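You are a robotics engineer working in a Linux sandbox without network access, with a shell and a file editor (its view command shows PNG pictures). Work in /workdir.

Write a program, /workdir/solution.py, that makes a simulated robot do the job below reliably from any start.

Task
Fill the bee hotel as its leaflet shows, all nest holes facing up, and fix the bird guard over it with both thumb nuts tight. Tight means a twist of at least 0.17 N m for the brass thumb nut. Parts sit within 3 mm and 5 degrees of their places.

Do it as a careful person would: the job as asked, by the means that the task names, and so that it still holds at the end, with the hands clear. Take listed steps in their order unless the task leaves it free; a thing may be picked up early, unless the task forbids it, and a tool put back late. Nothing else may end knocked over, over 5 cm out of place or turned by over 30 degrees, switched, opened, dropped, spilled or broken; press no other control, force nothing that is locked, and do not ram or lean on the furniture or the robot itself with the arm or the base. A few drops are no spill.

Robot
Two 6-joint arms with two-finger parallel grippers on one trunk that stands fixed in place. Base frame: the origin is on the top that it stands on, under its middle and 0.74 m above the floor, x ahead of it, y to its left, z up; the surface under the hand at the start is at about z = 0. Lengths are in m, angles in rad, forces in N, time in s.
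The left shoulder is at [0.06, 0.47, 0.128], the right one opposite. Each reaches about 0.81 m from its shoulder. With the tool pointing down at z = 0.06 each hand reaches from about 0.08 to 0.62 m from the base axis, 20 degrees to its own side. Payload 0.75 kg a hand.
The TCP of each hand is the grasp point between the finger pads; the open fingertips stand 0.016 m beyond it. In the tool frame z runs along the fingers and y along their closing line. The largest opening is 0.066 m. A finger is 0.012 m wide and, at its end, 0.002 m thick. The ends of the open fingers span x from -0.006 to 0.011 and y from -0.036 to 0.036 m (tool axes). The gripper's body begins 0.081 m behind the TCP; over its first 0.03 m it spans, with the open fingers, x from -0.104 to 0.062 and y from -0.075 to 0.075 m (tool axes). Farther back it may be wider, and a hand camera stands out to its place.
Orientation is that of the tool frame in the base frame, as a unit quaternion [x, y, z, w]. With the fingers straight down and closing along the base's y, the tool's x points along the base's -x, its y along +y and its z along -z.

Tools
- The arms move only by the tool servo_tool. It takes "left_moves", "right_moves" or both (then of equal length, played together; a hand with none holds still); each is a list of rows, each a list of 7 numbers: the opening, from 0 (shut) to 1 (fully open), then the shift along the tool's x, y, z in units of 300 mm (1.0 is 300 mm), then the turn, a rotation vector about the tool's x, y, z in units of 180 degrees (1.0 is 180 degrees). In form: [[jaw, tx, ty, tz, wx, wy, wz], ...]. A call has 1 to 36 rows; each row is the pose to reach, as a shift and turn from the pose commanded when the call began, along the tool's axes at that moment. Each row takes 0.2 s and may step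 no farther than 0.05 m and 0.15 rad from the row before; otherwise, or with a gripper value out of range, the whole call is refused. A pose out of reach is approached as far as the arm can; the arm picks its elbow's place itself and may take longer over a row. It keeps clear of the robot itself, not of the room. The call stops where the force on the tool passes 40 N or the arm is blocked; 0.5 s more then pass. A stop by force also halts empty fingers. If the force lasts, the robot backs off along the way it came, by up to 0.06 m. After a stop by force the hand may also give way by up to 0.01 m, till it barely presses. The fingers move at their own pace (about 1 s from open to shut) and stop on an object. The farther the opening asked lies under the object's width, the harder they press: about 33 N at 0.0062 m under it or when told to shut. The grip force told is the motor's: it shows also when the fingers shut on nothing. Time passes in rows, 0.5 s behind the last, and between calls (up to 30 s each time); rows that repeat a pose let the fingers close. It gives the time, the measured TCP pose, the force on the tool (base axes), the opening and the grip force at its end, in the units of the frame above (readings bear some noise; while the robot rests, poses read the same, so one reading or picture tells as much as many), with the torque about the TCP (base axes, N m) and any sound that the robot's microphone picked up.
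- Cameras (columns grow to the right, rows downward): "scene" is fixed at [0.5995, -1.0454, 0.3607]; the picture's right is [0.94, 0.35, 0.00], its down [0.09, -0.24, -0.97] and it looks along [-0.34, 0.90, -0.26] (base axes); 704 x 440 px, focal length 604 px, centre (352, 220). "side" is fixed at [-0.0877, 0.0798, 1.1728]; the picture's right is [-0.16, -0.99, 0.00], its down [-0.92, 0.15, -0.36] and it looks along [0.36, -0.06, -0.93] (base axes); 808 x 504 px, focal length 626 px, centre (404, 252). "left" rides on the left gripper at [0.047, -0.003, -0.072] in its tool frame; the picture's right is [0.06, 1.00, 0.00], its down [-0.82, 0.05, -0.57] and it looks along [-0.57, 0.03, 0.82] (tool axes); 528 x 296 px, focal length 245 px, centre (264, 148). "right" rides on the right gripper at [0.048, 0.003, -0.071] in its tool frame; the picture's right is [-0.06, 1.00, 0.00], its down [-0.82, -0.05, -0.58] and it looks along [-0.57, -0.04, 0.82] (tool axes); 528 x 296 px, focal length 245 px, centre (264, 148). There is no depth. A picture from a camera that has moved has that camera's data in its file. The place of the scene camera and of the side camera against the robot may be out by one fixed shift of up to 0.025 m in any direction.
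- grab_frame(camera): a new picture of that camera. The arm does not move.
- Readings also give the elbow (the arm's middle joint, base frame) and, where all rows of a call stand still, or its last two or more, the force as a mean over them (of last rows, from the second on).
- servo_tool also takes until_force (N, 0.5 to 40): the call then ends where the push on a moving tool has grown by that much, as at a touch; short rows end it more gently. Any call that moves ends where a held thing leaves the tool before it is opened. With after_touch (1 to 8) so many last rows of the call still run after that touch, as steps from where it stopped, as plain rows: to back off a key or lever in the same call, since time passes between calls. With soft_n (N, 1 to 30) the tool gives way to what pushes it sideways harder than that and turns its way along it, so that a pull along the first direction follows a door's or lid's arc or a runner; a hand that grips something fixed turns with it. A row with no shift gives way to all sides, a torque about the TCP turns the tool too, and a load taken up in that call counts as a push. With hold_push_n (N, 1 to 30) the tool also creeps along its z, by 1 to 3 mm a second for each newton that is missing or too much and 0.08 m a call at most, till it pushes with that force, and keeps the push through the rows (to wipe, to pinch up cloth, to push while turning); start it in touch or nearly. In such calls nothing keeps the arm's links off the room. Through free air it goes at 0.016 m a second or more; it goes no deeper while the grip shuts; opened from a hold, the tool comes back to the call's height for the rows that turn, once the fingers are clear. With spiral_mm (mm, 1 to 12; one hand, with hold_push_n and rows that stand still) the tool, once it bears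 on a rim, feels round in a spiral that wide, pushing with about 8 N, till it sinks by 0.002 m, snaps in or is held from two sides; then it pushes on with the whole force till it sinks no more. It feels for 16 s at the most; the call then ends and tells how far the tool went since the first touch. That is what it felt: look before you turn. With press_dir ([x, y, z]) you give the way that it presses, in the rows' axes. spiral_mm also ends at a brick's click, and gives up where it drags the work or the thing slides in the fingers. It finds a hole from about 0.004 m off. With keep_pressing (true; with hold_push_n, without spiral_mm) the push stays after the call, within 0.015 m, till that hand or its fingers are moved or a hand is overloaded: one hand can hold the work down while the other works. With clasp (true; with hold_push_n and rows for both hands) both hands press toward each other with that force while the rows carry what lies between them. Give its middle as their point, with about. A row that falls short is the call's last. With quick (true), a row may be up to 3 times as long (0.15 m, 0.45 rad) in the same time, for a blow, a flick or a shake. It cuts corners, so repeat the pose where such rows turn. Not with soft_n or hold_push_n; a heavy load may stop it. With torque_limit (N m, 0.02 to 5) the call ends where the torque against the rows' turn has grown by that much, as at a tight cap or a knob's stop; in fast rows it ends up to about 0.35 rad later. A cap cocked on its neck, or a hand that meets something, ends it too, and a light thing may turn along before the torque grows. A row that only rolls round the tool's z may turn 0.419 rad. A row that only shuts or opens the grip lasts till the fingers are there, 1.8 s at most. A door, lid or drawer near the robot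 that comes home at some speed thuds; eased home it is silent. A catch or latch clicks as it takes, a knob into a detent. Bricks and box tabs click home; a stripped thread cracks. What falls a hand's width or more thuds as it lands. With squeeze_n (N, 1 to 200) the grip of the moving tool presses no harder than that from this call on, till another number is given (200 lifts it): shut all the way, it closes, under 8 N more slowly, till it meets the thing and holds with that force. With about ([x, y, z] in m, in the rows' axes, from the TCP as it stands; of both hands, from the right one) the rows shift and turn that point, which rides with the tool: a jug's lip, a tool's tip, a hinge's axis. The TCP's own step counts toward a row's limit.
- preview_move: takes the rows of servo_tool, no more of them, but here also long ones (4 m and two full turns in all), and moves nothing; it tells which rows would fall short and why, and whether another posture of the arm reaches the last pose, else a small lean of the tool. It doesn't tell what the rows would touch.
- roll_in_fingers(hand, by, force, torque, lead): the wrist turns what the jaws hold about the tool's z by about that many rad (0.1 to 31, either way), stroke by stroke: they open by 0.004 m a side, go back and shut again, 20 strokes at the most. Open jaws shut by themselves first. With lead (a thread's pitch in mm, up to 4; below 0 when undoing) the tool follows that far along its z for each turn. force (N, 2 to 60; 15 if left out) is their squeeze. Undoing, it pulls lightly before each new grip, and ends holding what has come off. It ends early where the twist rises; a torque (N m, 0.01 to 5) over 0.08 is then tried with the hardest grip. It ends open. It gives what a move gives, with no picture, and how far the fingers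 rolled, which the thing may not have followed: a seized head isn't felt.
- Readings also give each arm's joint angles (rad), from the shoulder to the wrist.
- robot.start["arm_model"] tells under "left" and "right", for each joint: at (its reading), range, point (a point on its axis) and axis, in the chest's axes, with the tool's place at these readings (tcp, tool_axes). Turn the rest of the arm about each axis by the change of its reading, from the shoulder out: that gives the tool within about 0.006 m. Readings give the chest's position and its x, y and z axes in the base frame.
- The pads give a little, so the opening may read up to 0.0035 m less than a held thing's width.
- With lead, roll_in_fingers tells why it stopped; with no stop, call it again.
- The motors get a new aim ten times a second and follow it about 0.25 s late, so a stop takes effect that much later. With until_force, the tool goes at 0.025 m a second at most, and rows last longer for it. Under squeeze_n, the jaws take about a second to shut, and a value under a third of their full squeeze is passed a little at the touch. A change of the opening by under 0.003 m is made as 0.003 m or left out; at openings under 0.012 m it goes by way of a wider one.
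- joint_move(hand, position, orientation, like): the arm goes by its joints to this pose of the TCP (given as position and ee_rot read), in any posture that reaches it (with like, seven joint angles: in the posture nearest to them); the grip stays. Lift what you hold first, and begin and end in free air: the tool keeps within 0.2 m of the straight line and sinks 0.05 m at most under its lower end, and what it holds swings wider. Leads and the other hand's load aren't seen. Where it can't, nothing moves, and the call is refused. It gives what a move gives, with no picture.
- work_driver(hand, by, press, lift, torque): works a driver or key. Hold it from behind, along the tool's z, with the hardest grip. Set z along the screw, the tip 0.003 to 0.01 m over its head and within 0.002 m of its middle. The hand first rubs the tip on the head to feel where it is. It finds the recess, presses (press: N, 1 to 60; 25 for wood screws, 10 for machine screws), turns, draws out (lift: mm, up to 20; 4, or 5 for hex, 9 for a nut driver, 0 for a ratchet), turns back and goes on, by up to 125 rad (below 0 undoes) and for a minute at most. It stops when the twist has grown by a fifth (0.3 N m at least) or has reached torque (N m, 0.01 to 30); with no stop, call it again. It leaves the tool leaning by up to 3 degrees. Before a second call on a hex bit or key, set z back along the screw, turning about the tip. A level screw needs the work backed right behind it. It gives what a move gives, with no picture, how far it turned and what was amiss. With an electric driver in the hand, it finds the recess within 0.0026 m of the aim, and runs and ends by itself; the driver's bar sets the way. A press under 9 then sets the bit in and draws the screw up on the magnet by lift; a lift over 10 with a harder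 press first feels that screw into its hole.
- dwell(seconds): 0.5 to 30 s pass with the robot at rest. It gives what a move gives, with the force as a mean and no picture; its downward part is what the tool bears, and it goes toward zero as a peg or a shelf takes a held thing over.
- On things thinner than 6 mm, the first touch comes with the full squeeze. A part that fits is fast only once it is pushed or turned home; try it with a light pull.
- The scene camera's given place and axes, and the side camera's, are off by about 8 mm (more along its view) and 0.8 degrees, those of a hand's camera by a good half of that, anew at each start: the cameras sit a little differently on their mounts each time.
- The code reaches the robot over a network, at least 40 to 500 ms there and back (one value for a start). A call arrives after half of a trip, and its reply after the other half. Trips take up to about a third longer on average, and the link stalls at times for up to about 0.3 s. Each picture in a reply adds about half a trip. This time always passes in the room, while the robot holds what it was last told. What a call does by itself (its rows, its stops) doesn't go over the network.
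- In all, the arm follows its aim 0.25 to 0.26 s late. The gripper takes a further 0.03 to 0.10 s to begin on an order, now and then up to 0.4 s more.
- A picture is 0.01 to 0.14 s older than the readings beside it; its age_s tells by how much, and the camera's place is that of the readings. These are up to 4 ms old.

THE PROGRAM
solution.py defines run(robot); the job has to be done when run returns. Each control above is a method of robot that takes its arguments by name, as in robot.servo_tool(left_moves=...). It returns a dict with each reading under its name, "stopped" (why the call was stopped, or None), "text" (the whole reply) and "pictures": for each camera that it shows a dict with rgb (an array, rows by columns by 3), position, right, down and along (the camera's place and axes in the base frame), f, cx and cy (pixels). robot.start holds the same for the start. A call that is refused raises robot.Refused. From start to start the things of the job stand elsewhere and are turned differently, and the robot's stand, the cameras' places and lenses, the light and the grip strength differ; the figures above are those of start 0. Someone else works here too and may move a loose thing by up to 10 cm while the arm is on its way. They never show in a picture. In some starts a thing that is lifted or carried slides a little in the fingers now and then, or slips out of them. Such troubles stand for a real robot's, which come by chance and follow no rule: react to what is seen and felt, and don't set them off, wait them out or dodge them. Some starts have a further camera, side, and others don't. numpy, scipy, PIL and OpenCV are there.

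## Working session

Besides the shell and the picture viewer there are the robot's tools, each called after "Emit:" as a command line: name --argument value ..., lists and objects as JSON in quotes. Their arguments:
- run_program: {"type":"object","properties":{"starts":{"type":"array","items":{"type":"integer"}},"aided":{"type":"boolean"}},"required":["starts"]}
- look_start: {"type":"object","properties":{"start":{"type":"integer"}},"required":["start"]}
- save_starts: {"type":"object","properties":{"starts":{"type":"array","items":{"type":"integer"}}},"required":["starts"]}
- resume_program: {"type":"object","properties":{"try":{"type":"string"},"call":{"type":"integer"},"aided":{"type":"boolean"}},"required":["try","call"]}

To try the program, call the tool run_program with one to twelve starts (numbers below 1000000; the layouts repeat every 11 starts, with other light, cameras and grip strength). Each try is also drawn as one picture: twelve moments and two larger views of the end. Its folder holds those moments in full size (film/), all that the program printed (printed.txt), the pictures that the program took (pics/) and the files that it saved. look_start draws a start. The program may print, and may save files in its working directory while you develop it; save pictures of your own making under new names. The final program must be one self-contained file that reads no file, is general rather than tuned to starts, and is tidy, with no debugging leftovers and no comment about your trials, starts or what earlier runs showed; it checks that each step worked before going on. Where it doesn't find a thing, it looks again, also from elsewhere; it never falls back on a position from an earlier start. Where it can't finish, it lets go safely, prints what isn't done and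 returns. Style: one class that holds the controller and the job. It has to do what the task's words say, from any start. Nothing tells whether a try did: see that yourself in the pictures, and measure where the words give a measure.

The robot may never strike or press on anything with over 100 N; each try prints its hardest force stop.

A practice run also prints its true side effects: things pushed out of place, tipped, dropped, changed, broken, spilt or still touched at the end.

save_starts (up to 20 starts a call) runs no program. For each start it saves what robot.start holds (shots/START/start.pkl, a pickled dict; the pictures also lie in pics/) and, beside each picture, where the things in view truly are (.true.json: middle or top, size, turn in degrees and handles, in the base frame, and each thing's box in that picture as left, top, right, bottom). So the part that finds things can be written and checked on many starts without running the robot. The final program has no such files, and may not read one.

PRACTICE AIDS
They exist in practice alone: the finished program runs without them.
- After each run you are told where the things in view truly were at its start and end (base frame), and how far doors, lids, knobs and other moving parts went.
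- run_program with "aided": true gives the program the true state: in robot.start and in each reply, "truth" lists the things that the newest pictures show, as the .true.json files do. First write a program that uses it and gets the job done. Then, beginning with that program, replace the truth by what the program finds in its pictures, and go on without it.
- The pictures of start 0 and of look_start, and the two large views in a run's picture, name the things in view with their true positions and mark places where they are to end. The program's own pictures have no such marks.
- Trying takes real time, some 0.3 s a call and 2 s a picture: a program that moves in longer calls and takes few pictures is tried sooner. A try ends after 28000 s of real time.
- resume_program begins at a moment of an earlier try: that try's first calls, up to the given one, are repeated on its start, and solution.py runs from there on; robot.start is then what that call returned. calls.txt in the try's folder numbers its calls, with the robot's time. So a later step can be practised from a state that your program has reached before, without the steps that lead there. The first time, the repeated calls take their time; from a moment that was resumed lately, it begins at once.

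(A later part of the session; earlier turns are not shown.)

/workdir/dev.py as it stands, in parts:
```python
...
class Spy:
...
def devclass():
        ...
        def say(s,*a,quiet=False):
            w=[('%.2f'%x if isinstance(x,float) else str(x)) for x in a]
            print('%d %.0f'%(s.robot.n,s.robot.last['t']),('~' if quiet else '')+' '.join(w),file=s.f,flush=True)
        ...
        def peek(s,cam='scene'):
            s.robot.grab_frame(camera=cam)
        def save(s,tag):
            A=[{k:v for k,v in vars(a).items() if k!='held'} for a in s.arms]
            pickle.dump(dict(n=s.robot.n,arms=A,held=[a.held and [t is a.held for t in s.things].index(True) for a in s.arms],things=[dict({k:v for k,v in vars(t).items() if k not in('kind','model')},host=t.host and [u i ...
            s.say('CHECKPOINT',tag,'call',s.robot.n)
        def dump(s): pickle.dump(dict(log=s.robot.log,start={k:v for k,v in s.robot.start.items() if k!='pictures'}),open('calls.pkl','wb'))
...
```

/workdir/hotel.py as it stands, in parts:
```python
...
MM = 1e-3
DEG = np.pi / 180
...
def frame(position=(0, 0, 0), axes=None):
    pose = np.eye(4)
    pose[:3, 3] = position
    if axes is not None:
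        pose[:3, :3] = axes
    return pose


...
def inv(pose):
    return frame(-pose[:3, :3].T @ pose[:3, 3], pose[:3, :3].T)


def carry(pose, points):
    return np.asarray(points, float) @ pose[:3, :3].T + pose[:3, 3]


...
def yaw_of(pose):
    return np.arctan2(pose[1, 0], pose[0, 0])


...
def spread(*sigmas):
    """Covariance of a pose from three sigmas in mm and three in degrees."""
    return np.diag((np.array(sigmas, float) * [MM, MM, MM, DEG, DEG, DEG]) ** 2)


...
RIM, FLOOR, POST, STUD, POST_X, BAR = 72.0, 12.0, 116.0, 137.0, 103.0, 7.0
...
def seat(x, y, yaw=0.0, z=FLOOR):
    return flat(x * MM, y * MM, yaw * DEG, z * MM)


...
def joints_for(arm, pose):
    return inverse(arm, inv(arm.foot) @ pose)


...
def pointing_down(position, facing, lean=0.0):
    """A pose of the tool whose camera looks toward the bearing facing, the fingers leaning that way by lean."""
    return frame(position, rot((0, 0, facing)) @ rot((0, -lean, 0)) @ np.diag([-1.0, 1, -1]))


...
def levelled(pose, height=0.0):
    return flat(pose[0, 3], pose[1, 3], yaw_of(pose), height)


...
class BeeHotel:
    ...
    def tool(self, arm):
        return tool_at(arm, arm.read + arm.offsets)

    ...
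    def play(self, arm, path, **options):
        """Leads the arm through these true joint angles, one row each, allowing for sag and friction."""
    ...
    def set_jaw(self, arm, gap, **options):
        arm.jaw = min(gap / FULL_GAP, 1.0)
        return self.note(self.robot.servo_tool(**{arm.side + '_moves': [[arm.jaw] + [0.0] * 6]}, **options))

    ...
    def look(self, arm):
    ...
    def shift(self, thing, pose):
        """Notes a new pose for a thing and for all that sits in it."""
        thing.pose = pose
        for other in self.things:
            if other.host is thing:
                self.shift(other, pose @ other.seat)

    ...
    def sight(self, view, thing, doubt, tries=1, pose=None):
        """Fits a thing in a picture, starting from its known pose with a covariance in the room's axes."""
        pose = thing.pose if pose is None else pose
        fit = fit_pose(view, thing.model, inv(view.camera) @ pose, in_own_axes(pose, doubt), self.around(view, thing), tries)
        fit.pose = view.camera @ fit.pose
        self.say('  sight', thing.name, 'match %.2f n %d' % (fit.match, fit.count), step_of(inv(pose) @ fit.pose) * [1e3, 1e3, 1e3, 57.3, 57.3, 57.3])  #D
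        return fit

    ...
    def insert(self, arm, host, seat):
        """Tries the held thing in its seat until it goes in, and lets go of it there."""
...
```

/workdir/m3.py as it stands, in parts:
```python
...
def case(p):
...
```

Emit:
resume_program --try "013_start5" --call 979

```text
start 5: the program ran to its end; ended at 1810 s after 50 calls; force stops 0; side effects: bh nut0 is still touched; picture: runs/014_start5/film.png
truly, at the start (base frame, m): bee hotel case middle [0.266, 0.047, 0.069], turned 6.0 degrees; long divider middle [0.25, 0.341, 0.03], turned -85.0 degrees; short divider middle [0.407, -0.165, 0.03], turned -122.0 degrees; short divider middle [0.341, -0.319, 0.03], turned -72.0 degrees; drilled oak block middle [0.233, -0.368, 0.04], turned -5.0 degrees; tube holder middle [0.495, -0.132, 0.038], turned 28.0 degrees; drilled birch log middle [0.674, -0.132, 0.04], turned -141.0 degrees; bamboo bundle middle [0.456, 0.103, 0.04], turned 85.0 degrees; drilled blue block middle [0.39, -0.456, 0.04], turned 180.0 degrees; reed bundle middle [0.525, -0.317, 0.04], turned -10.0 degrees; card nest tube middle [0.271, -0.166, 0.047], turned -92.0 degrees; card nest tube middle [0.27, -0.208, 0.047], turned -92.0 degrees; card nest tube middle [0.269, -0.25, 0.047], turned -92.0 degrees; card nest tube middle [0.268, -0.292, 0.047], turned -92.0 degrees; lacewing loft middle [0.325, 0.296, 0.042], turned -95.0 degrees; bird guard middle [0.445, 0.309, 0.01], turned -91.0 degrees
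truly, at the end (base frame, m): bee hotel case middle [0.277, 0.049, 0.069], turned 7.0 degrees; long divider middle [0.282, 0.011, 0.042], turned -173.0 degrees; short divider middle [0.25, 0.006, 0.042], turned -83.0 degrees; short divider middle [0.314, 0.014, 0.042], turned -83.0 degrees; drilled oak block middle [0.222, -0.03, 0.052], turned 7.0 degrees; tube holder middle [0.284, -0.021, 0.05], turned 97.0 degrees; drilled birch log middle [0.348, -0.012, 0.052], turned -51.0 degrees; bamboo bundle middle [0.214, 0.034, 0.052], turned 66.0 degrees; drilled blue block middle [0.279, 0.042, 0.052], turned -83.0 degrees; reed bundle middle [0.342, 0.05, 0.052], turned 6.0 degrees; card nest tube middle [0.298, -0.032, 0.07], turned -85.0 degrees; card nest tube middle [0.274, -0.034, 0.07], turned -81.0 degrees; card nest tube middle [0.271, -0.01, 0.07], turned -66.0 degrees; card nest tube middle [0.296, -0.006, 0.07], turned -67.0 degrees; lacewing loft middle [0.269, 0.116, 0.054], turned 7.0 degrees; bird guard middle [0.282, 0.01, 0.126], turned -173.0 degrees
```

```bash
cd /workdir && grep -E ' ST |CHECK|Trace|Error' runs/014_start5/log.txt | cut -c1-230
```

```text
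980 1724 ST spin 1.50 [-0.21 -0.76  4.62] spin 2.767 gap 23.0 grip 33.30 F [-2.2, -12.0, -0.4] T [0.15, 0.08, 0.05] None []
981 1724 ST nut at [ 0.01 -0.89  4.81] case [265.35   8.37] 5.31
982 1725 ST open [-0.11 -0.77  4.52] spin 2.778 gap 34.3 grip 0.00 F [-0.3, -7.0, -0.3] T [0.05, 0.05, 0.0] None []
983 1727 ST spin -2.80 [ 0.55 -0.62  3.92] spin -0.004 gap 34.3 grip 0.00 F [-1.3, -8.6, -0.9] T [0.1, 0.09, -0.04] None []
984 1730 ST spin -2.80 [-0.12 -0.79  3.13] spin -2.816 gap 34.3 grip 0.00 F [-1.4, -3.0, 1.1] T [0.15, -0.02, -0.03] None []
985 1731 ST shut [-0.48 -0.77  2.93] spin -2.812 gap 24.2 grip 9.50 F [-0.5, -4.3, 1.4] T [0.22, 0.0, -0.01] None []
986 1731 ST nut at [-0.47 -0.36  4.42] case [264.69   8.6 ] 5.31
987 1735 ST spin 2.80 [-0.27 -0.22  2.37] spin -0.026 gap 24.2 grip 10.00 F [-1.4, -1.9, 1.6] T [-0.12, 0.15, 0.06] None []
988 1737 ST spin 2.80 [ 0.25 -0.74  2.09] spin 2.768 gap 24.2 grip 9.40 F [-0.3, -5.4, -0.5] T [0.08, 0.06, 0.03] None []
989 1738 ST open [ 0.1  -1.18  2.12] spin 2.780 gap 34.3 grip 0.10 F [-4.0, -14.2, -4.0] T [0.39, -0.03, 0.05] None []
990 1741 ST spin -2.80 [ 0.52 -0.55  2.  ] spin -0.001 gap 34.3 grip 0.00 F [0.9, 2.2, 3.1] T [-0.13, 0.02, -0.01] None []
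991 1743 ST spin -2.80 [ 0.49 -0.99  1.81] spin -2.804 gap 34.3 grip 0.00 F [-0.6, 0.1, 2.0] T [-0.23, 0.11, -0.01] None []
992 1744 ST shut [ 0.25 -0.88  1.7 ] spin -2.818 gap 24.2 grip 9.50 F [-1.8, -3.4, 1.7] T [0.14, -0.15, 0.01] None []
993 1744 ST nut at [-0.59 -0.52  3.35] case [265.15   8.84] 5.36
994 1748 ST spin 2.80 [-0.79 -0.94  1.33] spin -0.031 gap 23.8 grip 10.30 F [0.4, 2.0, 6.2] T [-0.41, -0.01, 0.05] None []
995 1751 ST spin 2.80 [-0.3  -0.11  0.87] spin 2.766 gap 23.8 grip 10.00 F [-2.6, -7.8, -0.3] T [0.23, 0.08, 0.05] None []
996 1752 ST open [0.13 0.18 0.86] spin 2.778 gap 33.5 grip 0.10 F [1.3, 7.0, 4.8] T [-0.29, 0.15, 0.06] None []
997 1754 ST spin -2.80 [-0.45 -0.3   0.8 ] spin -0.006 gap 33.5 grip 0.10 F [0.6, 0.8, 2.8] T [-0.27, 0.13, -0.04] None []
998 1756 ST spin -2.80 [ 0.48 -1.73 -0.25] spin -2.807 gap 33.5 grip 0.20 F [-3.2, -14.9, -5.1] T [0.32, -0.08, -0.05] None []
999 1758 ST shut [-0.59 -1.2  -0.27] spin -2.820 gap 24.2 grip 9.70 F [-1.0, -0.7, 1.7] T [-0.32, 0.04, 0.02] None []
1000 1758 ST nut at [-0.42 -0.42  2.64] case [264.89   8.86] 5.36
1001 1762 ST spin 2.80 [-0.28 -0.23  0.17] spin -0.032 gap 24.2 grip 10.50 F [-0.9, -4.3, -1.0] T [0.13, 0.13, 0.03] None []
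1002 1764 ST spin 2.80 [-0.11 -1.31 -0.21] spin 2.769 gap 24.2 grip 11.10 F [-0.8, -0.2, 2.3] T [-0.13, -0.07, 0.03] None []
1003 1766 ST open [ 0.09 -1.23 -0.21] spin 2.779 gap 34.3 grip 0.10 F [0.1, 0.9, 1.7] T [-0.3, 0.2, 0.06] None []
1004 1768 ST spin -2.80 [ 0.03 -1.08 -0.21] spin -0.008 gap 34.3 grip 0.10 F [-1.4, -1.1, 1.6] T [-0.36, 0.01, -0.02] None []
1005 1770 ST spin -2.80 [ 0.41 -0.51 -0.44] spin -2.806 gap 34.3 grip 0.00 F [0.1, -5.5, -1.7] T [0.23, 0.02, -0.01] None []
1006 1772 ST shut [ 0.03 -0.03 -0.45] spin -2.817 gap 24.2 grip 9.70 F [1.5, 6.9, 4.8] T [-0.36, 0.17, 0.04] None []
1007 1772 ST nut at [-0.33 -0.31  2.  ] case [264.8    8.83] 5.36
1008 1775 ST spin 2.80 [-0.42 -0.8  -0.45] spin -0.031 gap 23.8 grip 9.70 F [-0.4, 1.2, 2.5] T [-0.14, -0.04, 0.07] None []
1009 1778 ST spin 2.80 [-0.09 -0.82 -0.37] spin 2.772 gap 23.8 grip 9.00 F [-1.4, -9.9, 0.1] T [0.39, 0.01, 0.01] None []
1010 1779 ST open [ 0.18 -0.22 -0.49] spin 2.784 gap 33.5 grip 0.00 F [1.2, 6.1, 3.9] T [-0.33, 0.13, 0.08] None []
1011 1781 ST spin -2.80 [ 0.92 -0.36 -0.59] spin -0.004 gap 33.5 grip 0.00 F [0.1, -1.1, 0.7] T [0.12, 0.04, -0.04] None []
1012 1784 ST spin -2.80 [-0.1  -2.98 -1.59] spin -2.811 gap 33.1 grip 2.30 F [-1.6, -4.5, 1.4] T [-0.13, 0.09, -0.06] None []
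1013 1786 ST shut [-4.02 -1.6  -2.51] spin -2.813 gap 22.2 grip 9.40 F [-4.1, -5.5, -0.2] T [0.1, 0.08, -0.13] None []
1014 1786 ST nut at [ -1.26   3.19 -10.02] case [264.8    8.83] 5.36
1015 1790 ST spin 2.80 [-10.17   1.87  -1.19] spin -1.547 gap 0.0 grip 0.50 F [-0.4, -1.5, -0.4] T [0.29, 0.07, -0.1] stopped in row 5 (right hand): the held thing left the tool; the commanded pose is now the measured one []
1016 1790 ST nut at [ 2.08 -1.4   2.4 ] case [276.56   9.39] 6.13
1016 1790 CHECKPOINT c call 1016
1017 1791 ST shut [-21.36   3.78   1.05] spin -1.549 gap 0.0 grip 0.60 F [-0.3, -1.5, -0.6] T [0.2, 0.07, -0.06] None []
1018 1793 ST spin 0.10 [-21.59   3.62   1.06] spin -1.459 gap 0.0 grip 0.10 F [-1.3, -6.1, -3.1] T [0.3, -0.17, 0.01] None []
1019 1795 ST spin 0.10 [-22.     4.4    1.04] spin -1.350 gap 0.0 grip 0.10 F [2.4, 12.4, 5.3] T [-0.35, 0.09, 0.03] None []
1020 1797 ST spin 0.10 [-22.48   5.25   0.71] spin -1.257 gap 0.0 grip 0.10 F [-2.0, -5.9, -3.2] T [0.23, -0.19, 0.08] None []
1021 1799 ST spin 0.10 [-23.27   5.65   0.92] spin -1.162 gap 0.0 grip 0.90 F [-0.8, 5.5, 1.2] T [-0.31, 0.02, 0.09] None []
1022 1801 ST spin 0.10 [-23.79   5.2    1.03] spin -1.055 gap 0.0 grip 0.10 F [-0.5, 9.7, 5.3] T [-0.38, -0.03, 0.08] None []
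1023 1803 ST spin 0.10 [-23.79   5.68   0.91] spin -0.960 gap 0.0 grip 0.20 F [-1.0, 6.4, 1.3] T [0.18, -0.14, 0.06] None []
1024 1805 ST spin 0.10 [-23.61   5.58   0.81] spin -0.860 gap 0.0 grip 0.00 F [-1.0, 4.0, 1.2] T [0.01, -0.09, 0.05] None []
1025 1807 ST spin 0.10 [-23.29   4.79   0.74] spin -0.762 gap 0.0 grip 0.20 F [-1.3, -1.6, -2.1] T [0.36, -0.18, 0.02] None []
1026 1807 ST nut at [-0.21 -0.84  2.82] case [278.69   9.79] 6.78
1027 1809 ST open [-34.02   8.46   0.13] spin -0.756 gap 33.5 grip 0.10 F [-3.2, 10.8, 4.2] T [-0.3, 0.12, 0.06] None []
1028 1809 ST nut at [0.36 0.3  0.62] case [278.85   8.74] 6.70
```

```bash
cd /workdir && cat > solution.py <<'E'
import sys,traceback
sys.path.insert(0,'/workdir')
from hotel import *
from dev import *
def run(robot):
    Dev,resumed=devclass(); B=resumed(robot,'/workdir/runs/013_start5/state_b.pkl'); R=B.robot
    try:
        S=seat(-POST_X,0,0,POST+BAR); arm=B.arms[1]; nut=arm.held
        pad=np.array([0,0,10])*MM
        def st(tag,r):
            T=B.case.pose@S
            B.say('ST',tag,carry(inv(T)@B.tool(arm),pad)*1e3,'spin %.3f'%arm.read[5],'gap %.1f'%(arm.gap*1e3),'grip',r['right_grasp_force'],'F',r['right_wrist_force'],'T',r['right_ft_torque'],r['stopped'], [l for l in r['text'].split('\n') if not l.startswith(('left','right','chest','t:','stopped'))])
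        def pose(): return pointing_down(carry(B.case.pose@S,(0,0,0.012)),np.arctan2(*(carry(B.case.pose@S,(0,0,0))-arm.shoulder)[1::-1]))@frame(-pad)
        def spin(to,step=0.14,**o):
            g=arm.goal.copy(); n=int(abs(to-g[5])/step)+1
            r=B.play(arm,[np.r_[g[:5],g[5]+(to-g[5])*(i+1)/n] for i in range(n)],**o); st('spin %.2f'%to,r); return r
        def centre(gain):
            want=joints_for(arm,pose()); arm.goal=np.r_[want[:5],arm.goal[5]]; arm.drag[:5]=0
            arm.trim=arm.trim+gain*(arm.goal-arm.read-arm.offsets)*(np.arange(6)<5)
        def see():
            v=B.look(arm); f=B.sight(v,B.case,spread(2,2,1,.3,.3,.7),pose=levelled(B.case.pose))
            if f.match>0.6 and f.count>80: B.shift(B.case,f.pose)
            T=B.case.pose@S; f=B.sight(v,nut,spread(1,1,3,1,1,1),3,T@frame((0,0,0.003)))
            B.say('ST nut at',(inv(T)@f.pose)[:3,3]*1e3,f.match,'case',B.case.pose[:2,3]*1e3,yaw_of(B.case.pose)/DEG)
        arm.held=None
        st('open',B.set_jaw(arm,0.035)); centre(0)
        for k in range(8):
            spin(0); centre(0.5); spin(-2.7); centre(0.3)
            st('shut',B.set_jaw(arm,0,squeeze_n=16)); see()
            r=spin(2.7,torque_limit=0.1)
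            if r['stopped']: break
            st('open',B.set_jaw(arm,0.035))
        see(); B.save('c')
        st('shut',B.set_jaw(arm,0,squeeze_n=200))
        for k in range(10):
            r=spin(arm.goal[5]+0.04,0.02,torque_limit=0.3)
            if r['stopped'] or r['right_ft_torque'][2]>0.45: break
        see(); st('open',B.set_jaw(arm,0.034)); see()
        B.peek()
    except Exception: B.say(traceback.format_exc()); print(traceback.format_exc()[-400:])
    B.dump()
E
```

```text
(no output)
```

Emit:
resume_program --try "013_start5" --call 979

```text
start 5: the program ran to its end; ended at 1937 s after 100 calls; force stops 0; side effects: none; picture: runs/015_start5/film.png
truly, at the start (base frame, m): bee hotel case middle [0.266, 0.047, 0.069], turned 6.0 degrees; long divider middle [0.25, 0.341, 0.03], turned -85.0 degrees; short divider middle [0.407, -0.165, 0.03], turned -122.0 degrees; short divider middle [0.341, -0.319, 0.03], turned -72.0 degrees; drilled oak block middle [0.233, -0.368, 0.04], turned -5.0 degrees; tube holder middle [0.495, -0.132, 0.038], turned 28.0 degrees; drilled birch log middle [0.674, -0.132, 0.04], turned -141.0 degrees; bamboo bundle middle [0.456, 0.103, 0.04], turned 85.0 degrees; drilled blue block middle [0.39, -0.456, 0.04], turned 180.0 degrees; reed bundle middle [0.525, -0.317, 0.04], turned -10.0 degrees; card nest tube middle [0.271, -0.166, 0.047], turned -92.0 degrees; card nest tube middle [0.27, -0.208, 0.047], turned -92.0 degrees; card nest tube middle [0.269, -0.25, 0.047], turned -92.0 degrees; card nest tube middle [0.268, -0.292, 0.047], turned -92.0 degrees; lacewing loft middle [0.325, 0.296, 0.042], turned -95.0 degrees; bird guard middle [0.445, 0.309, 0.01], turned -91.0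 degrees
truly, at the end (base frame, m): bee hotel case middle [0.263, 0.047, 0.069], turned 6.0 degrees; long divider middle [0.267, 0.008, 0.042], turned -174.0 degrees; short divider middle [0.235, 0.004, 0.042], turned -84.0 degrees; short divider middle [0.298, 0.011, 0.042], turned -84.0 degrees; drilled oak block middle [0.206, -0.032, 0.052], turned 6.0 degrees; tube holder middle [0.269, -0.023, 0.05], turned 96.0 degrees; drilled birch log middle [0.332, -0.016, 0.052], turned -52.0 degrees; bamboo bundle middle [0.2, 0.033, 0.052], turned 65.0 degrees; drilled blue block middle [0.264, 0.039, 0.052], turned -84.0 degrees; reed bundle middle [0.327, 0.046, 0.052], turned 5.0 degrees; card nest tube middle [0.258, -0.036, 0.07], turned -82.0 degrees; card nest tube middle [0.255, -0.012, 0.07], turned -67.0 degrees; card nest tube middle [0.28, -0.009, 0.07], turned -68.0 degrees; lacewing loft middle [0.256, 0.113, 0.054], turned 6.0 degrees; bird guard middle [0.266, 0.008, 0.126], turned -174.0 degrees; brass thumb nut middle [0.164, -0.003, 0.129], turned 21.0 degrees
```

```bash
cd /workdir && grep -E ' ST |CHECK|Trace|Error' runs/015_start5/log.txt | cut -c1-230
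```

```text
980 1723 ST open [ 0.15 -0.35 10.48] spin 1.280 gap 35.1 grip 0.10 F [-0.3, 4.0, 5.7] T [-0.33, 0.12, 0.0] None []
981 1726 ST spin 0.00 [ 0.35 -0.08  6.94] spin 0.033 gap 35.1 grip 0.00 F [5.3, 19.8, 1.9] T [-0.35, 0.13, -0.03] None []
983 1731 ST spin -2.70 [-0.45  0.62  9.07] spin -2.666 gap 35.1 grip 0.00 F [3.9, 19.4, 1.7] T [-0.3, -0.04, -0.02] None []
984 1732 ST shut [0.34 0.25 9.37] spin -2.671 gap 24.2 grip 15.90 F [3.3, 13.2, -0.1] T [0.01, 0.0, 0.03] None []
985 1732 ST nut at [-0.53 -0.5   4.83] 0.79412454 case [265.02   8.3 ] 5.27
989 1744 ST spin 2.70 [-0.14 -0.18  9.62] spin 2.733 gap 24.2 grip 16.20 F [3.5, 12.9, -0.6] T [-0.33, 0.16, 0.01] None []
990 1745 ST open [-0.11 -0.19  9.81] spin 2.736 gap 35.1 grip 0.00 F [3.3, 12.7, 0.2] T [-0.27, 0.15, 0.02] None []
992 1751 ST spin 0.00 [ 0.08 -0.15 12.19] spin 0.030 gap 35.1 grip 0.10 F [0.9, 1.0, -4.1] T [0.08, -0.09, -0.01] None []
994 1757 ST spin -2.70 [-0.06  0.31 12.57] spin -2.671 gap 35.1 grip 0.10 F [1.0, 7.6, -1.5] T [-0.04, -0.03, -0.06] None []
995 1758 ST shut [ 1.03  0.13 12.05] spin -2.673 gap 23.8 grip 16.00 F [3.9, 12.8, 0.8] T [-0.35, 0.05, -0.01] None []
996 1758 ST nut at [-0.3  -0.34  4.  ] 0.8139784 case [264.63   7.97] 5.41
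1000 1772 ST spin 2.70 [-0.31  0.58 11.15] spin 2.730 gap 23.4 grip 15.80 F [0.6, 4.5, -0.1] T [-0.09, 0.01, 0.09] None []
1001 1773 ST open [-0.21  0.59 11.25] spin 2.738 gap 34.3 grip 0.20 F [1.7, 7.3, -0.4] T [-0.28, 0.09, 0.04] None []
1003 1778 ST spin 0.00 [-0.1   0.58 13.16] spin 0.035 gap 34.3 grip 0.00 F [0.9, -0.7, -3.6] T [0.14, -0.11, -0.01] None []
1005 1784 ST spin -2.70 [-0.07 -0.86 12.09] spin -2.670 gap 34.3 grip 0.00 F [-0.6, 0.8, -4.5] T [0.23, -0.16, 0.0] None []
1006 1785 ST shut [ 0.37 -0.56 12.36] spin -2.672 gap 23.8 grip 16.10 F [0.6, 2.8, -0.2] T [-0.1, -0.17, -0.05] None []
1007 1785 ST nut at [-0.35 -0.49  2.92] 0.776527 case [264.3    7.56] 5.55
1011 1797 ST spin 2.70 [ 0.13 -0.52 12.38] spin 2.730 gap 23.4 grip 15.20 F [-0.3, -6.4, -3.2] T [0.15, 0.05, 0.0] None []
1012 1798 ST open [ 0.16 -0.2  12.57] spin 2.737 gap 34.3 grip 0.00 F [0.9, 3.9, -1.2] T [-0.35, 0.05, 0.06] None []
1014 1803 ST spin 0.00 [ 0.22  0.35 14.55] spin 0.031 gap 34.3 grip 0.00 F [1.9, 7.7, 0.4] T [-0.24, 0.04, -0.01] None []
1016 1809 ST spin -2.70 [ 0.52  0.12 14.54] spin -2.665 gap 34.3 grip 0.10 F [2.0, 8.1, 2.2] T [-0.35, 0.04, -0.03] None []
1017 1810 ST shut [ 1.06  0.39 14.42] spin -2.672 gap 24.2 grip 16.40 F [2.5, 11.1, 3.2] T [-0.33, 0.03, -0.03] None []
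1018 1810 ST nut at [-0.18 -0.35  2.39] 0.77182627 case [264.02   7.57] 5.71
1022 1823 ST spin 2.70 [-0.41  0.72 14.37] spin 2.731 gap 23.8 grip 15.00 F [-0.6, -1.3, -0.3] T [0.07, -0.04, 0.07] None []
1023 1825 ST open [-0.41  0.71 14.37] spin 2.738 gap 34.7 grip 0.00 F [2.5, 12.0, 3.5] T [-0.3, 0.02, 0.06] None []
1025 1830 ST spin 0.00 [-0.06 -0.12 14.9 ] spin 0.031 gap 34.7 grip 0.10 F [0.8, -1.5, -1.9] T [0.06, 0.05, -0.02] None []
1027 1836 ST spin -2.70 [ 0.34  0.27 14.76] spin -2.668 gap 34.7 grip 0.00 F [2.5, 9.3, 3.8] T [-0.34, 0.13, -0.03] None []
1028 1837 ST shut [ 0.74  0.22 14.77] spin -2.670 gap 24.2 grip 15.50 F [1.7, 6.1, 2.4] T [-0.22, -0.11, 0.01] None []
1029 1837 ST nut at [-0.14 -0.27  1.62] 0.83116883 case [263.86   7.7 ] 5.74
1033 1850 ST spin 2.70 [ 0.15 -0.38 14.08] spin 2.730 gap 23.8 grip 14.00 F [0.3, -3.1, 0.7] T [-0.08, 0.15, 0.06] None []
1034 1851 ST open [ 0.32  0.14 13.95] spin 2.735 gap 34.7 grip 0.10 F [2.5, 9.3, 3.6] T [-0.37, -0.02, 0.03] None []
1036 1856 ST spin 0.00 [-0.08  0.39 14.24] spin 0.034 gap 34.7 grip 0.00 F [0.5, 0.1, 0.0] T [0.06, -0.07, 0.03] None []
1038 1862 ST spin -2.70 [-0.53 -0.3  14.67] spin -2.670 gap 34.7 grip 0.00 F [0.7, 4.9, 2.2] T [-0.36, 0.04, 0.02] None []
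1039 1863 ST shut [ 0.16 -0.48 14.58] spin -2.675 gap 24.2 grip 16.20 F [-0.6, -4.7, 0.0] T [0.34, -0.18, -0.03] None []
1040 1863 ST nut at [-0.18 -0.46  0.53] 0.8330712 case [263.87   7.59] 5.76
1044 1876 ST spin 2.70 [-0.04 -0.22 14.05] spin 2.730 gap 24.2 grip 16.20 F [-1.7, -9.8, 0.2] T [0.37, 0.07, 0.06] None []
1045 1877 ST open [ 0.27 -0.36 14.05] spin 2.742 gap 35.1 grip 0.10 F [0.8, 0.0, 1.5] T [-0.23, 0.13, 0.02] None []
1047 1882 ST spin 0.00 [-0.47 -0.42 14.88] spin 0.033 gap 35.1 grip 0.20 F [-0.3, -1.1, 0.0] T [-0.12, -0.06, -0.01] None []
1049 1888 ST spin -2.70 [ 0.6   0.65 13.92] spin -2.665 gap 35.1 grip 0.10 F [-0.7, -4.6, -1.6] T [0.35, 0.01, -0.01] None []
1050 1890 ST shut [ 0.78  0.43 13.92] spin -2.672 gap 24.2 grip 15.40 F [-0.5, -1.7, 1.0] T [-0.01, -0.18, 0.07] None []
1051 1890 ST nut at [-0.38 -0.47 -0.54] 0.8594641 case [263.63   7.36] 5.72
1055 1902 ST spin 2.70 [-0.22  0.55 12.88] spin 2.731 gap 24.2 grip 15.00 F [1.3, 5.6, 4.6] T [-0.33, 0.17, 0.04] None []
1056 1903 ST open [ 0.03 -0.05 11.2 ] spin 2.744 gap 35.1 grip 0.10 F [2.7, 5.5, 2.0] T [-0.15, 0.13, 0.03] None []
1058 1908 ST spin 0.00 [-0.51 -0.41 11.92] spin 0.037 gap 35.1 grip 0.00 F [-1.5, -4.3, -0.7] T [-0.07, 0.02, -0.04] None []
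1060 1914 ST spin -2.70 [ 0.22 -0.16 11.71] spin -2.664 gap 35.1 grip 0.10 F [0.1, -3.6, -1.2] T [0.02, 0.02, -0.02] None []
1061 1915 ST shut [ 0.44 -0.19 11.71] spin -2.670 gap 23.4 grip 15.60 F [-1.1, -4.0, -0.1] T [0.33, -0.17, 0.02] None []
1062 1915 ST nut at [-0.17 -0.47 -1.07] 0.94816476 case [263.41   7.35] 5.78
1063 1919 ST spin 2.70 [ 0.42 -0.48 11.8 ] spin -2.026 gap 23.8 grip 15.60 F [0.3, 0.9, 1.7] T [-0.11, 0.05, -0.12] stopped in row 7 (right hand): the torque grew by the amount asked; the commanded pose is now the measured one []
1064 1919 ST nut at [-0.27 -0.56 -1.18] 0.8659871 case [263.3   7.2] 5.76
1064 1919 CHECKPOINT c call 1064
1065 1920 ST shut [ 0.36 -0.64 11.62] spin -2.030 gap 23.0 grip 31.60 F [0.6, 1.2, 2.3] T [-0.17, 0.17, -0.09] None []
1066 1922 ST spin -2.02 [ 0.36 -0.72 11.61] spin -2.015 gap 23.0 grip 32.00 F [-3.5, -13.2, -7.5] T [0.41, -0.19, 0.23] None []
1067 1923 ST spin -1.98 [ 0.34 -0.74 11.62] spin -1.976 gap 23.0 grip 31.90 F [0.1, 0.2, 0.6] T [-0.16, -0.12, 0.29] None []
1068 1924 ST spin -1.94 [ 0.25 -0.73 11.62] spin -1.937 gap 23.0 grip 31.70 F [-1.3, -5.5, -5.1] T [0.38, -0.19, 0.32] None []
1069 1926 ST spin -1.90 [ 0.25 -0.75 11.63] spin -1.897 gap 23.0 grip 31.60 F [0.3, -1.5, 0.2] T [-0.03, 0.12, 0.34] None []
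1070 1927 ST spin -1.86 [ 0.34 -0.76 11.63] spin -1.862 gap 23.0 grip 32.10 F [-2.2, -12.8, -8.1] T [0.42, -0.08, 0.37] None []
1071 1928 ST spin -1.82 [ 0.47 -0.78 11.63] spin -1.827 gap 23.4 grip 32.90 F [-0.2, 0.4, 0.8] T [-0.06, -0.15, 0.42] None []
1072 1930 ST spin -1.78 [ 0.65 -0.69 11.63] spin -1.787 gap 23.4 grip 32.30 F [1.3, 3.2, 2.4] T [-0.34, 0.14, 0.42] None []
1073 1931 ST spin -1.74 [ 1.03 -0.83 11.94] spin -1.748 gap 23.4 grip 32.90 F [3.0, 9.6, 7.0] T [-0.47, -0.04, 0.38] None []
1074 1932 ST spin -1.70 [ 1.46 -0.86 11.92] spin -1.701 gap 23.8 grip 32.80 F [1.2, 2.8, 2.7] T [-0.37, -0.04, 0.35] None []
1075 1934 ST spin -1.66 [ 2.07 -0.7  11.51] spin -1.663 gap 23.8 grip 33.20 F [2.9, 8.9, 6.8] T [-0.46, -0.05, 0.32] None []
1076 1934 ST nut at [-0.29 -0.59 -0.87] 0.93846154 case [262.99   7.48] 5.83
1077 1936 ST open [ 2.39 -1.23 11.78] spin -1.636 gap 33.5 grip 0.00 F [-2.1, -11.3, -3.5] T [0.32, -0.15, 0.03] None []
1078 1936 ST nut at [-0.75  0.41 -1.88] 0.94382024 case [263.42   6.94] 5.96
```

```bash
cd /workdir
cat runs/011_start5/solution.py; python - <<'E'
import re
for run in ('011_start5','011_start8','011_start1'):
    L=open(f'/workdir/runs/{run}/log.txt').read().split('\n')
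    for i,l in enumerate(L):
        if ' bottom ' in l:
            nx=[x for x in L[i+1:i+6] if 'sight' in x and 'sight case' not in x]
            if nx and 'CHECK' in ' '.join(L[i+1:i+8]): print(run[-1],l.split()[3:],re.sub(r'\s+',' ',nx[-1] if 'tube m' in nx[-1] else nx[0])[10:])
E
```

```text
import sys,traceback
sys.path.insert(0,'/workdir')
from hotel import *
from dev import *
def run(robot):
    Dev,resumed=devclass(); B=Dev(robot)
    try:
        B.survey()
        for i,(name,S) in enumerate(FILLING):
            B.save(i); B.fit_in(name,B.case,S)
        holder=[t for t in B.things if t.name=='tube holder'][0]
        for i,(x,y) in enumerate(rectangle(-HOLE_XY,HOLE_XY,-HOLE_XY,HOLE_XY)):
            B.save(10+i); B.fit_in('tube',holder,seat(x,y,0,6))
        B.save(14); B.fit_in('guard',B.case,seat(0,0,0,POST))
        B.save(15)
        for t in B.loose('nut'):
            for sp in(-1.5,0,1.5): B.look_at(t.pose[:3,3],0.2,None,sp)
        B.save(16)
    except Exception: B.say(traceback.format_exc()); print(traceback.format_exc()[-400:])
    B.dump()
5 ['-1.50', '0.06'] ght long divider match 0.94 n 216 [-0.29 -0.5 -1.35 0.13 0.74 -0.07]
5 ['-1.50', '-0.23'] ght short divider match 0.96 n 124 [-0.38 -0.34 0.27 0.3 0.43 0.06]
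5 ['-1.50', '0.39'] ght short divider match 0.98 n 129 [ 0.5 -0.08 0.57 0.09 0.16 -0.19]
5 ['-1.50', '2.06'] ght loft match 0.76 n 156 [ 0.41 -2.24 -0.81 -1.14 -0.56 0.27]
5 ['2.50', '2.51'] ght bamboo bundle match 0.52 n 187 [-0.05 0.58 3.21 1.1 -0.72 -0.71]
5 ['3.50', '4.09'] ght blue block match 0.78 n 255 [-0.41 -0.63 -0.44 0.45 -0.13 0.4 ]
5 ['4.50', '5.85'] ght reed bundle match 0.63 n 297 [ 0.39 -0.16 0.17 -0.19 -0.4 -0.98]
5 ['2.50', '3.63'] ght oak block match 0.69 n 272 [-0.09 -0.14 -0.42 0.29 -0.75 0.18]
5 ['7.50', '7.51'] ght tube holder match 0.95 n 249 [-0.57 0.48 0.45 -0.14 -0.2 -0.5 ]
5 ['7.50', '9.14'] ght birch log match 0.69 n 189 [ 2. -0.06 -1.06 -0.02 0.19 -0.95]
5 ['7.50', '5.16'] ght tube match 0.69 n 50 [ 0.04 0.33 8.28 -0.33 0.17 -0. ]
5 ['5.50', '5.04'] ght tube match 0.68 n 54 [-0.03 -0.41 8.47 0.05 0.29 0. ]
5 ['7.50', '9.38'] ght tube match 0.70 n 56 [-0.11 -0.14 8.72 0.3 -0.02 0. ]
5 ['5.50', '5.06'] ght tube match 0.67 n 53 [ 0.04 -0.38 8.94 0.17 0.42 0.01]
5 ['-1.50', '2.46'] ight guard match 0.87 n 211 [ 0.3 -0.01 2.94 -0.53 -1.37 -0.35]
8 ['-1.50', '0.67'] ght long divider match 0.88 n 172 [ 0.1 0.58 -0.26 -0.21 0.15 0.02]
8 ['-1.50', '0.55'] ght short divider match 0.97 n 120 [ 0.34 0.27 0.51 -0.27 0.06 -0.01]
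8 ['-1.50', '0.45'] ght short divider match 1.00 n 119 [ 0.47 0.34 0.25 -0.24 -0.14 -0.12]
8 ['-1.50', '1.02'] ght loft match 0.81 n 238 [ 1.65 -1.27 -0.49 -0.29 -0.09 -0.15]
8 ['6.50', '5.30'] ght bamboo bundle match 0.56 n 220 [ 1.28 0.16 0.23 0.28 -0.34 0.45]
8 ['5.50', '6.06'] ght blue block match 0.94 n 257 [-0.1 0.34 -0.29 -0.32 0.05 0.12]
8 ['3.50', '3.01'] ght reed bundle match 0.71 n 309 [-0.82 -0.87 1.58 -0.13 -0.8 -0.8 ]
8 ['8.50', '8.49'] ght oak block match 0.73 n 291 [-0.14 -0.61 -0.46 -0.04 -0.19 -0.12]
8 ['6.50', '6.92'] ght tube holder match 0.94 n 264 [-1.58 -0.43 0.32 0.1 -0.5 0.12]
8 ['5.50', '5.01'] ght birch log match 0.78 n 196 [-0.17 -0.81 -0.8 0.55 -0.29 -1.01]
8 ['8.50', '8.01'] ght tube match 0.67 n 55 [ 0.47 -0.96 5.17 0.95 1.45 0.04]
8 ['4.50', '7.54'] ght tube match 0.65 n 56 [ 0.8 -0.46 6.61 0.26 1.66 0.01]
8 ['8.50', '9.52'] ght tube match 0.72 n 58 [ 0.37 -0.2 8.56 0.56 0.28 -0.01]
8 ['9.50', '9.50'] ight tube match 0.68 n 61 [ 0.31 0.18 9.41 0.12 -0.03 -0. ]
8 ['-1.50', '1.21'] ight guard match 0.84 n 256 [ 0.21 0.18 3.16 -1.16 -0.99 0.1 ]
1 ['-1.50', '-0.42'] ght long divider match 0.87 n 232 [ 1.15 -0.14 -0. 0.16 0.48 0.01]
1 ['-1.50', '0.96'] ght short divider match 0.98 n 159 [-0.67 -0.66 1.48 0.01 0.56 -0.1 ]
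1 ['-1.50', '1.36'] ght short divider match 0.98 n 169 [ 0.49 -0.28 3.57 -0.02 0.61 0.24]
1 ['-1.50', '1.46'] ght loft match 0.85 n 300 [-0.07 -0.21 0.18 -0.34 -0. -0.05]
1 ['5.50', '5.90'] ght bamboo bundle match 0.64 n 174 [-0.49 -0.64 1.05 -0.16 -0.65 1.78]
1 ['9.50', '10.01'] ght blue block match 0.84 n 254 [-0.45 -0.63 -0.43 -0.37 -0.11 0.89]
1 ['6.50', '6.56'] ght reed bundle match 0.68 n 284 [ 0.58 0.86 1.65 -0.37 -0.2 4.09]
1 ['4.50', '5.59'] ght oak block match 0.68 n 261 [-0.02 -0.41 1.25 -0.15 0.49 -0.71]
1 ['8.50', '11.52'] ght tube holder match 0.96 n 232 [ 0.22 -0.78 0.39 0.23 0.15 0.26]
1 ['3.50', '4.83'] ght birch log match 0.77 n 189 [-0.26 0.23 -0.97 -0.13 -0.09 -1.34]
1 ['6.50', '8.67'] ght tube match 0.67 n 53 [-0.28 -0.45 8.8 -0.07 -0.58 0. ]
1 ['8.50', '7.62'] ight tube match 0.77 n 56 [-0.26 -0.12 8.68 0.11 -0.48 0. ]
1 ['9.50', '11.00'] ight tube match 0.69 n 59 [ 0.04 0.13 9.54 0.1 -0.12 0. ]
1 ['10.50', '12.19'] ight tube match 0.66 n 59 [ 0.02 -0.18 9.74 0.02 -0.13 0. ]
```

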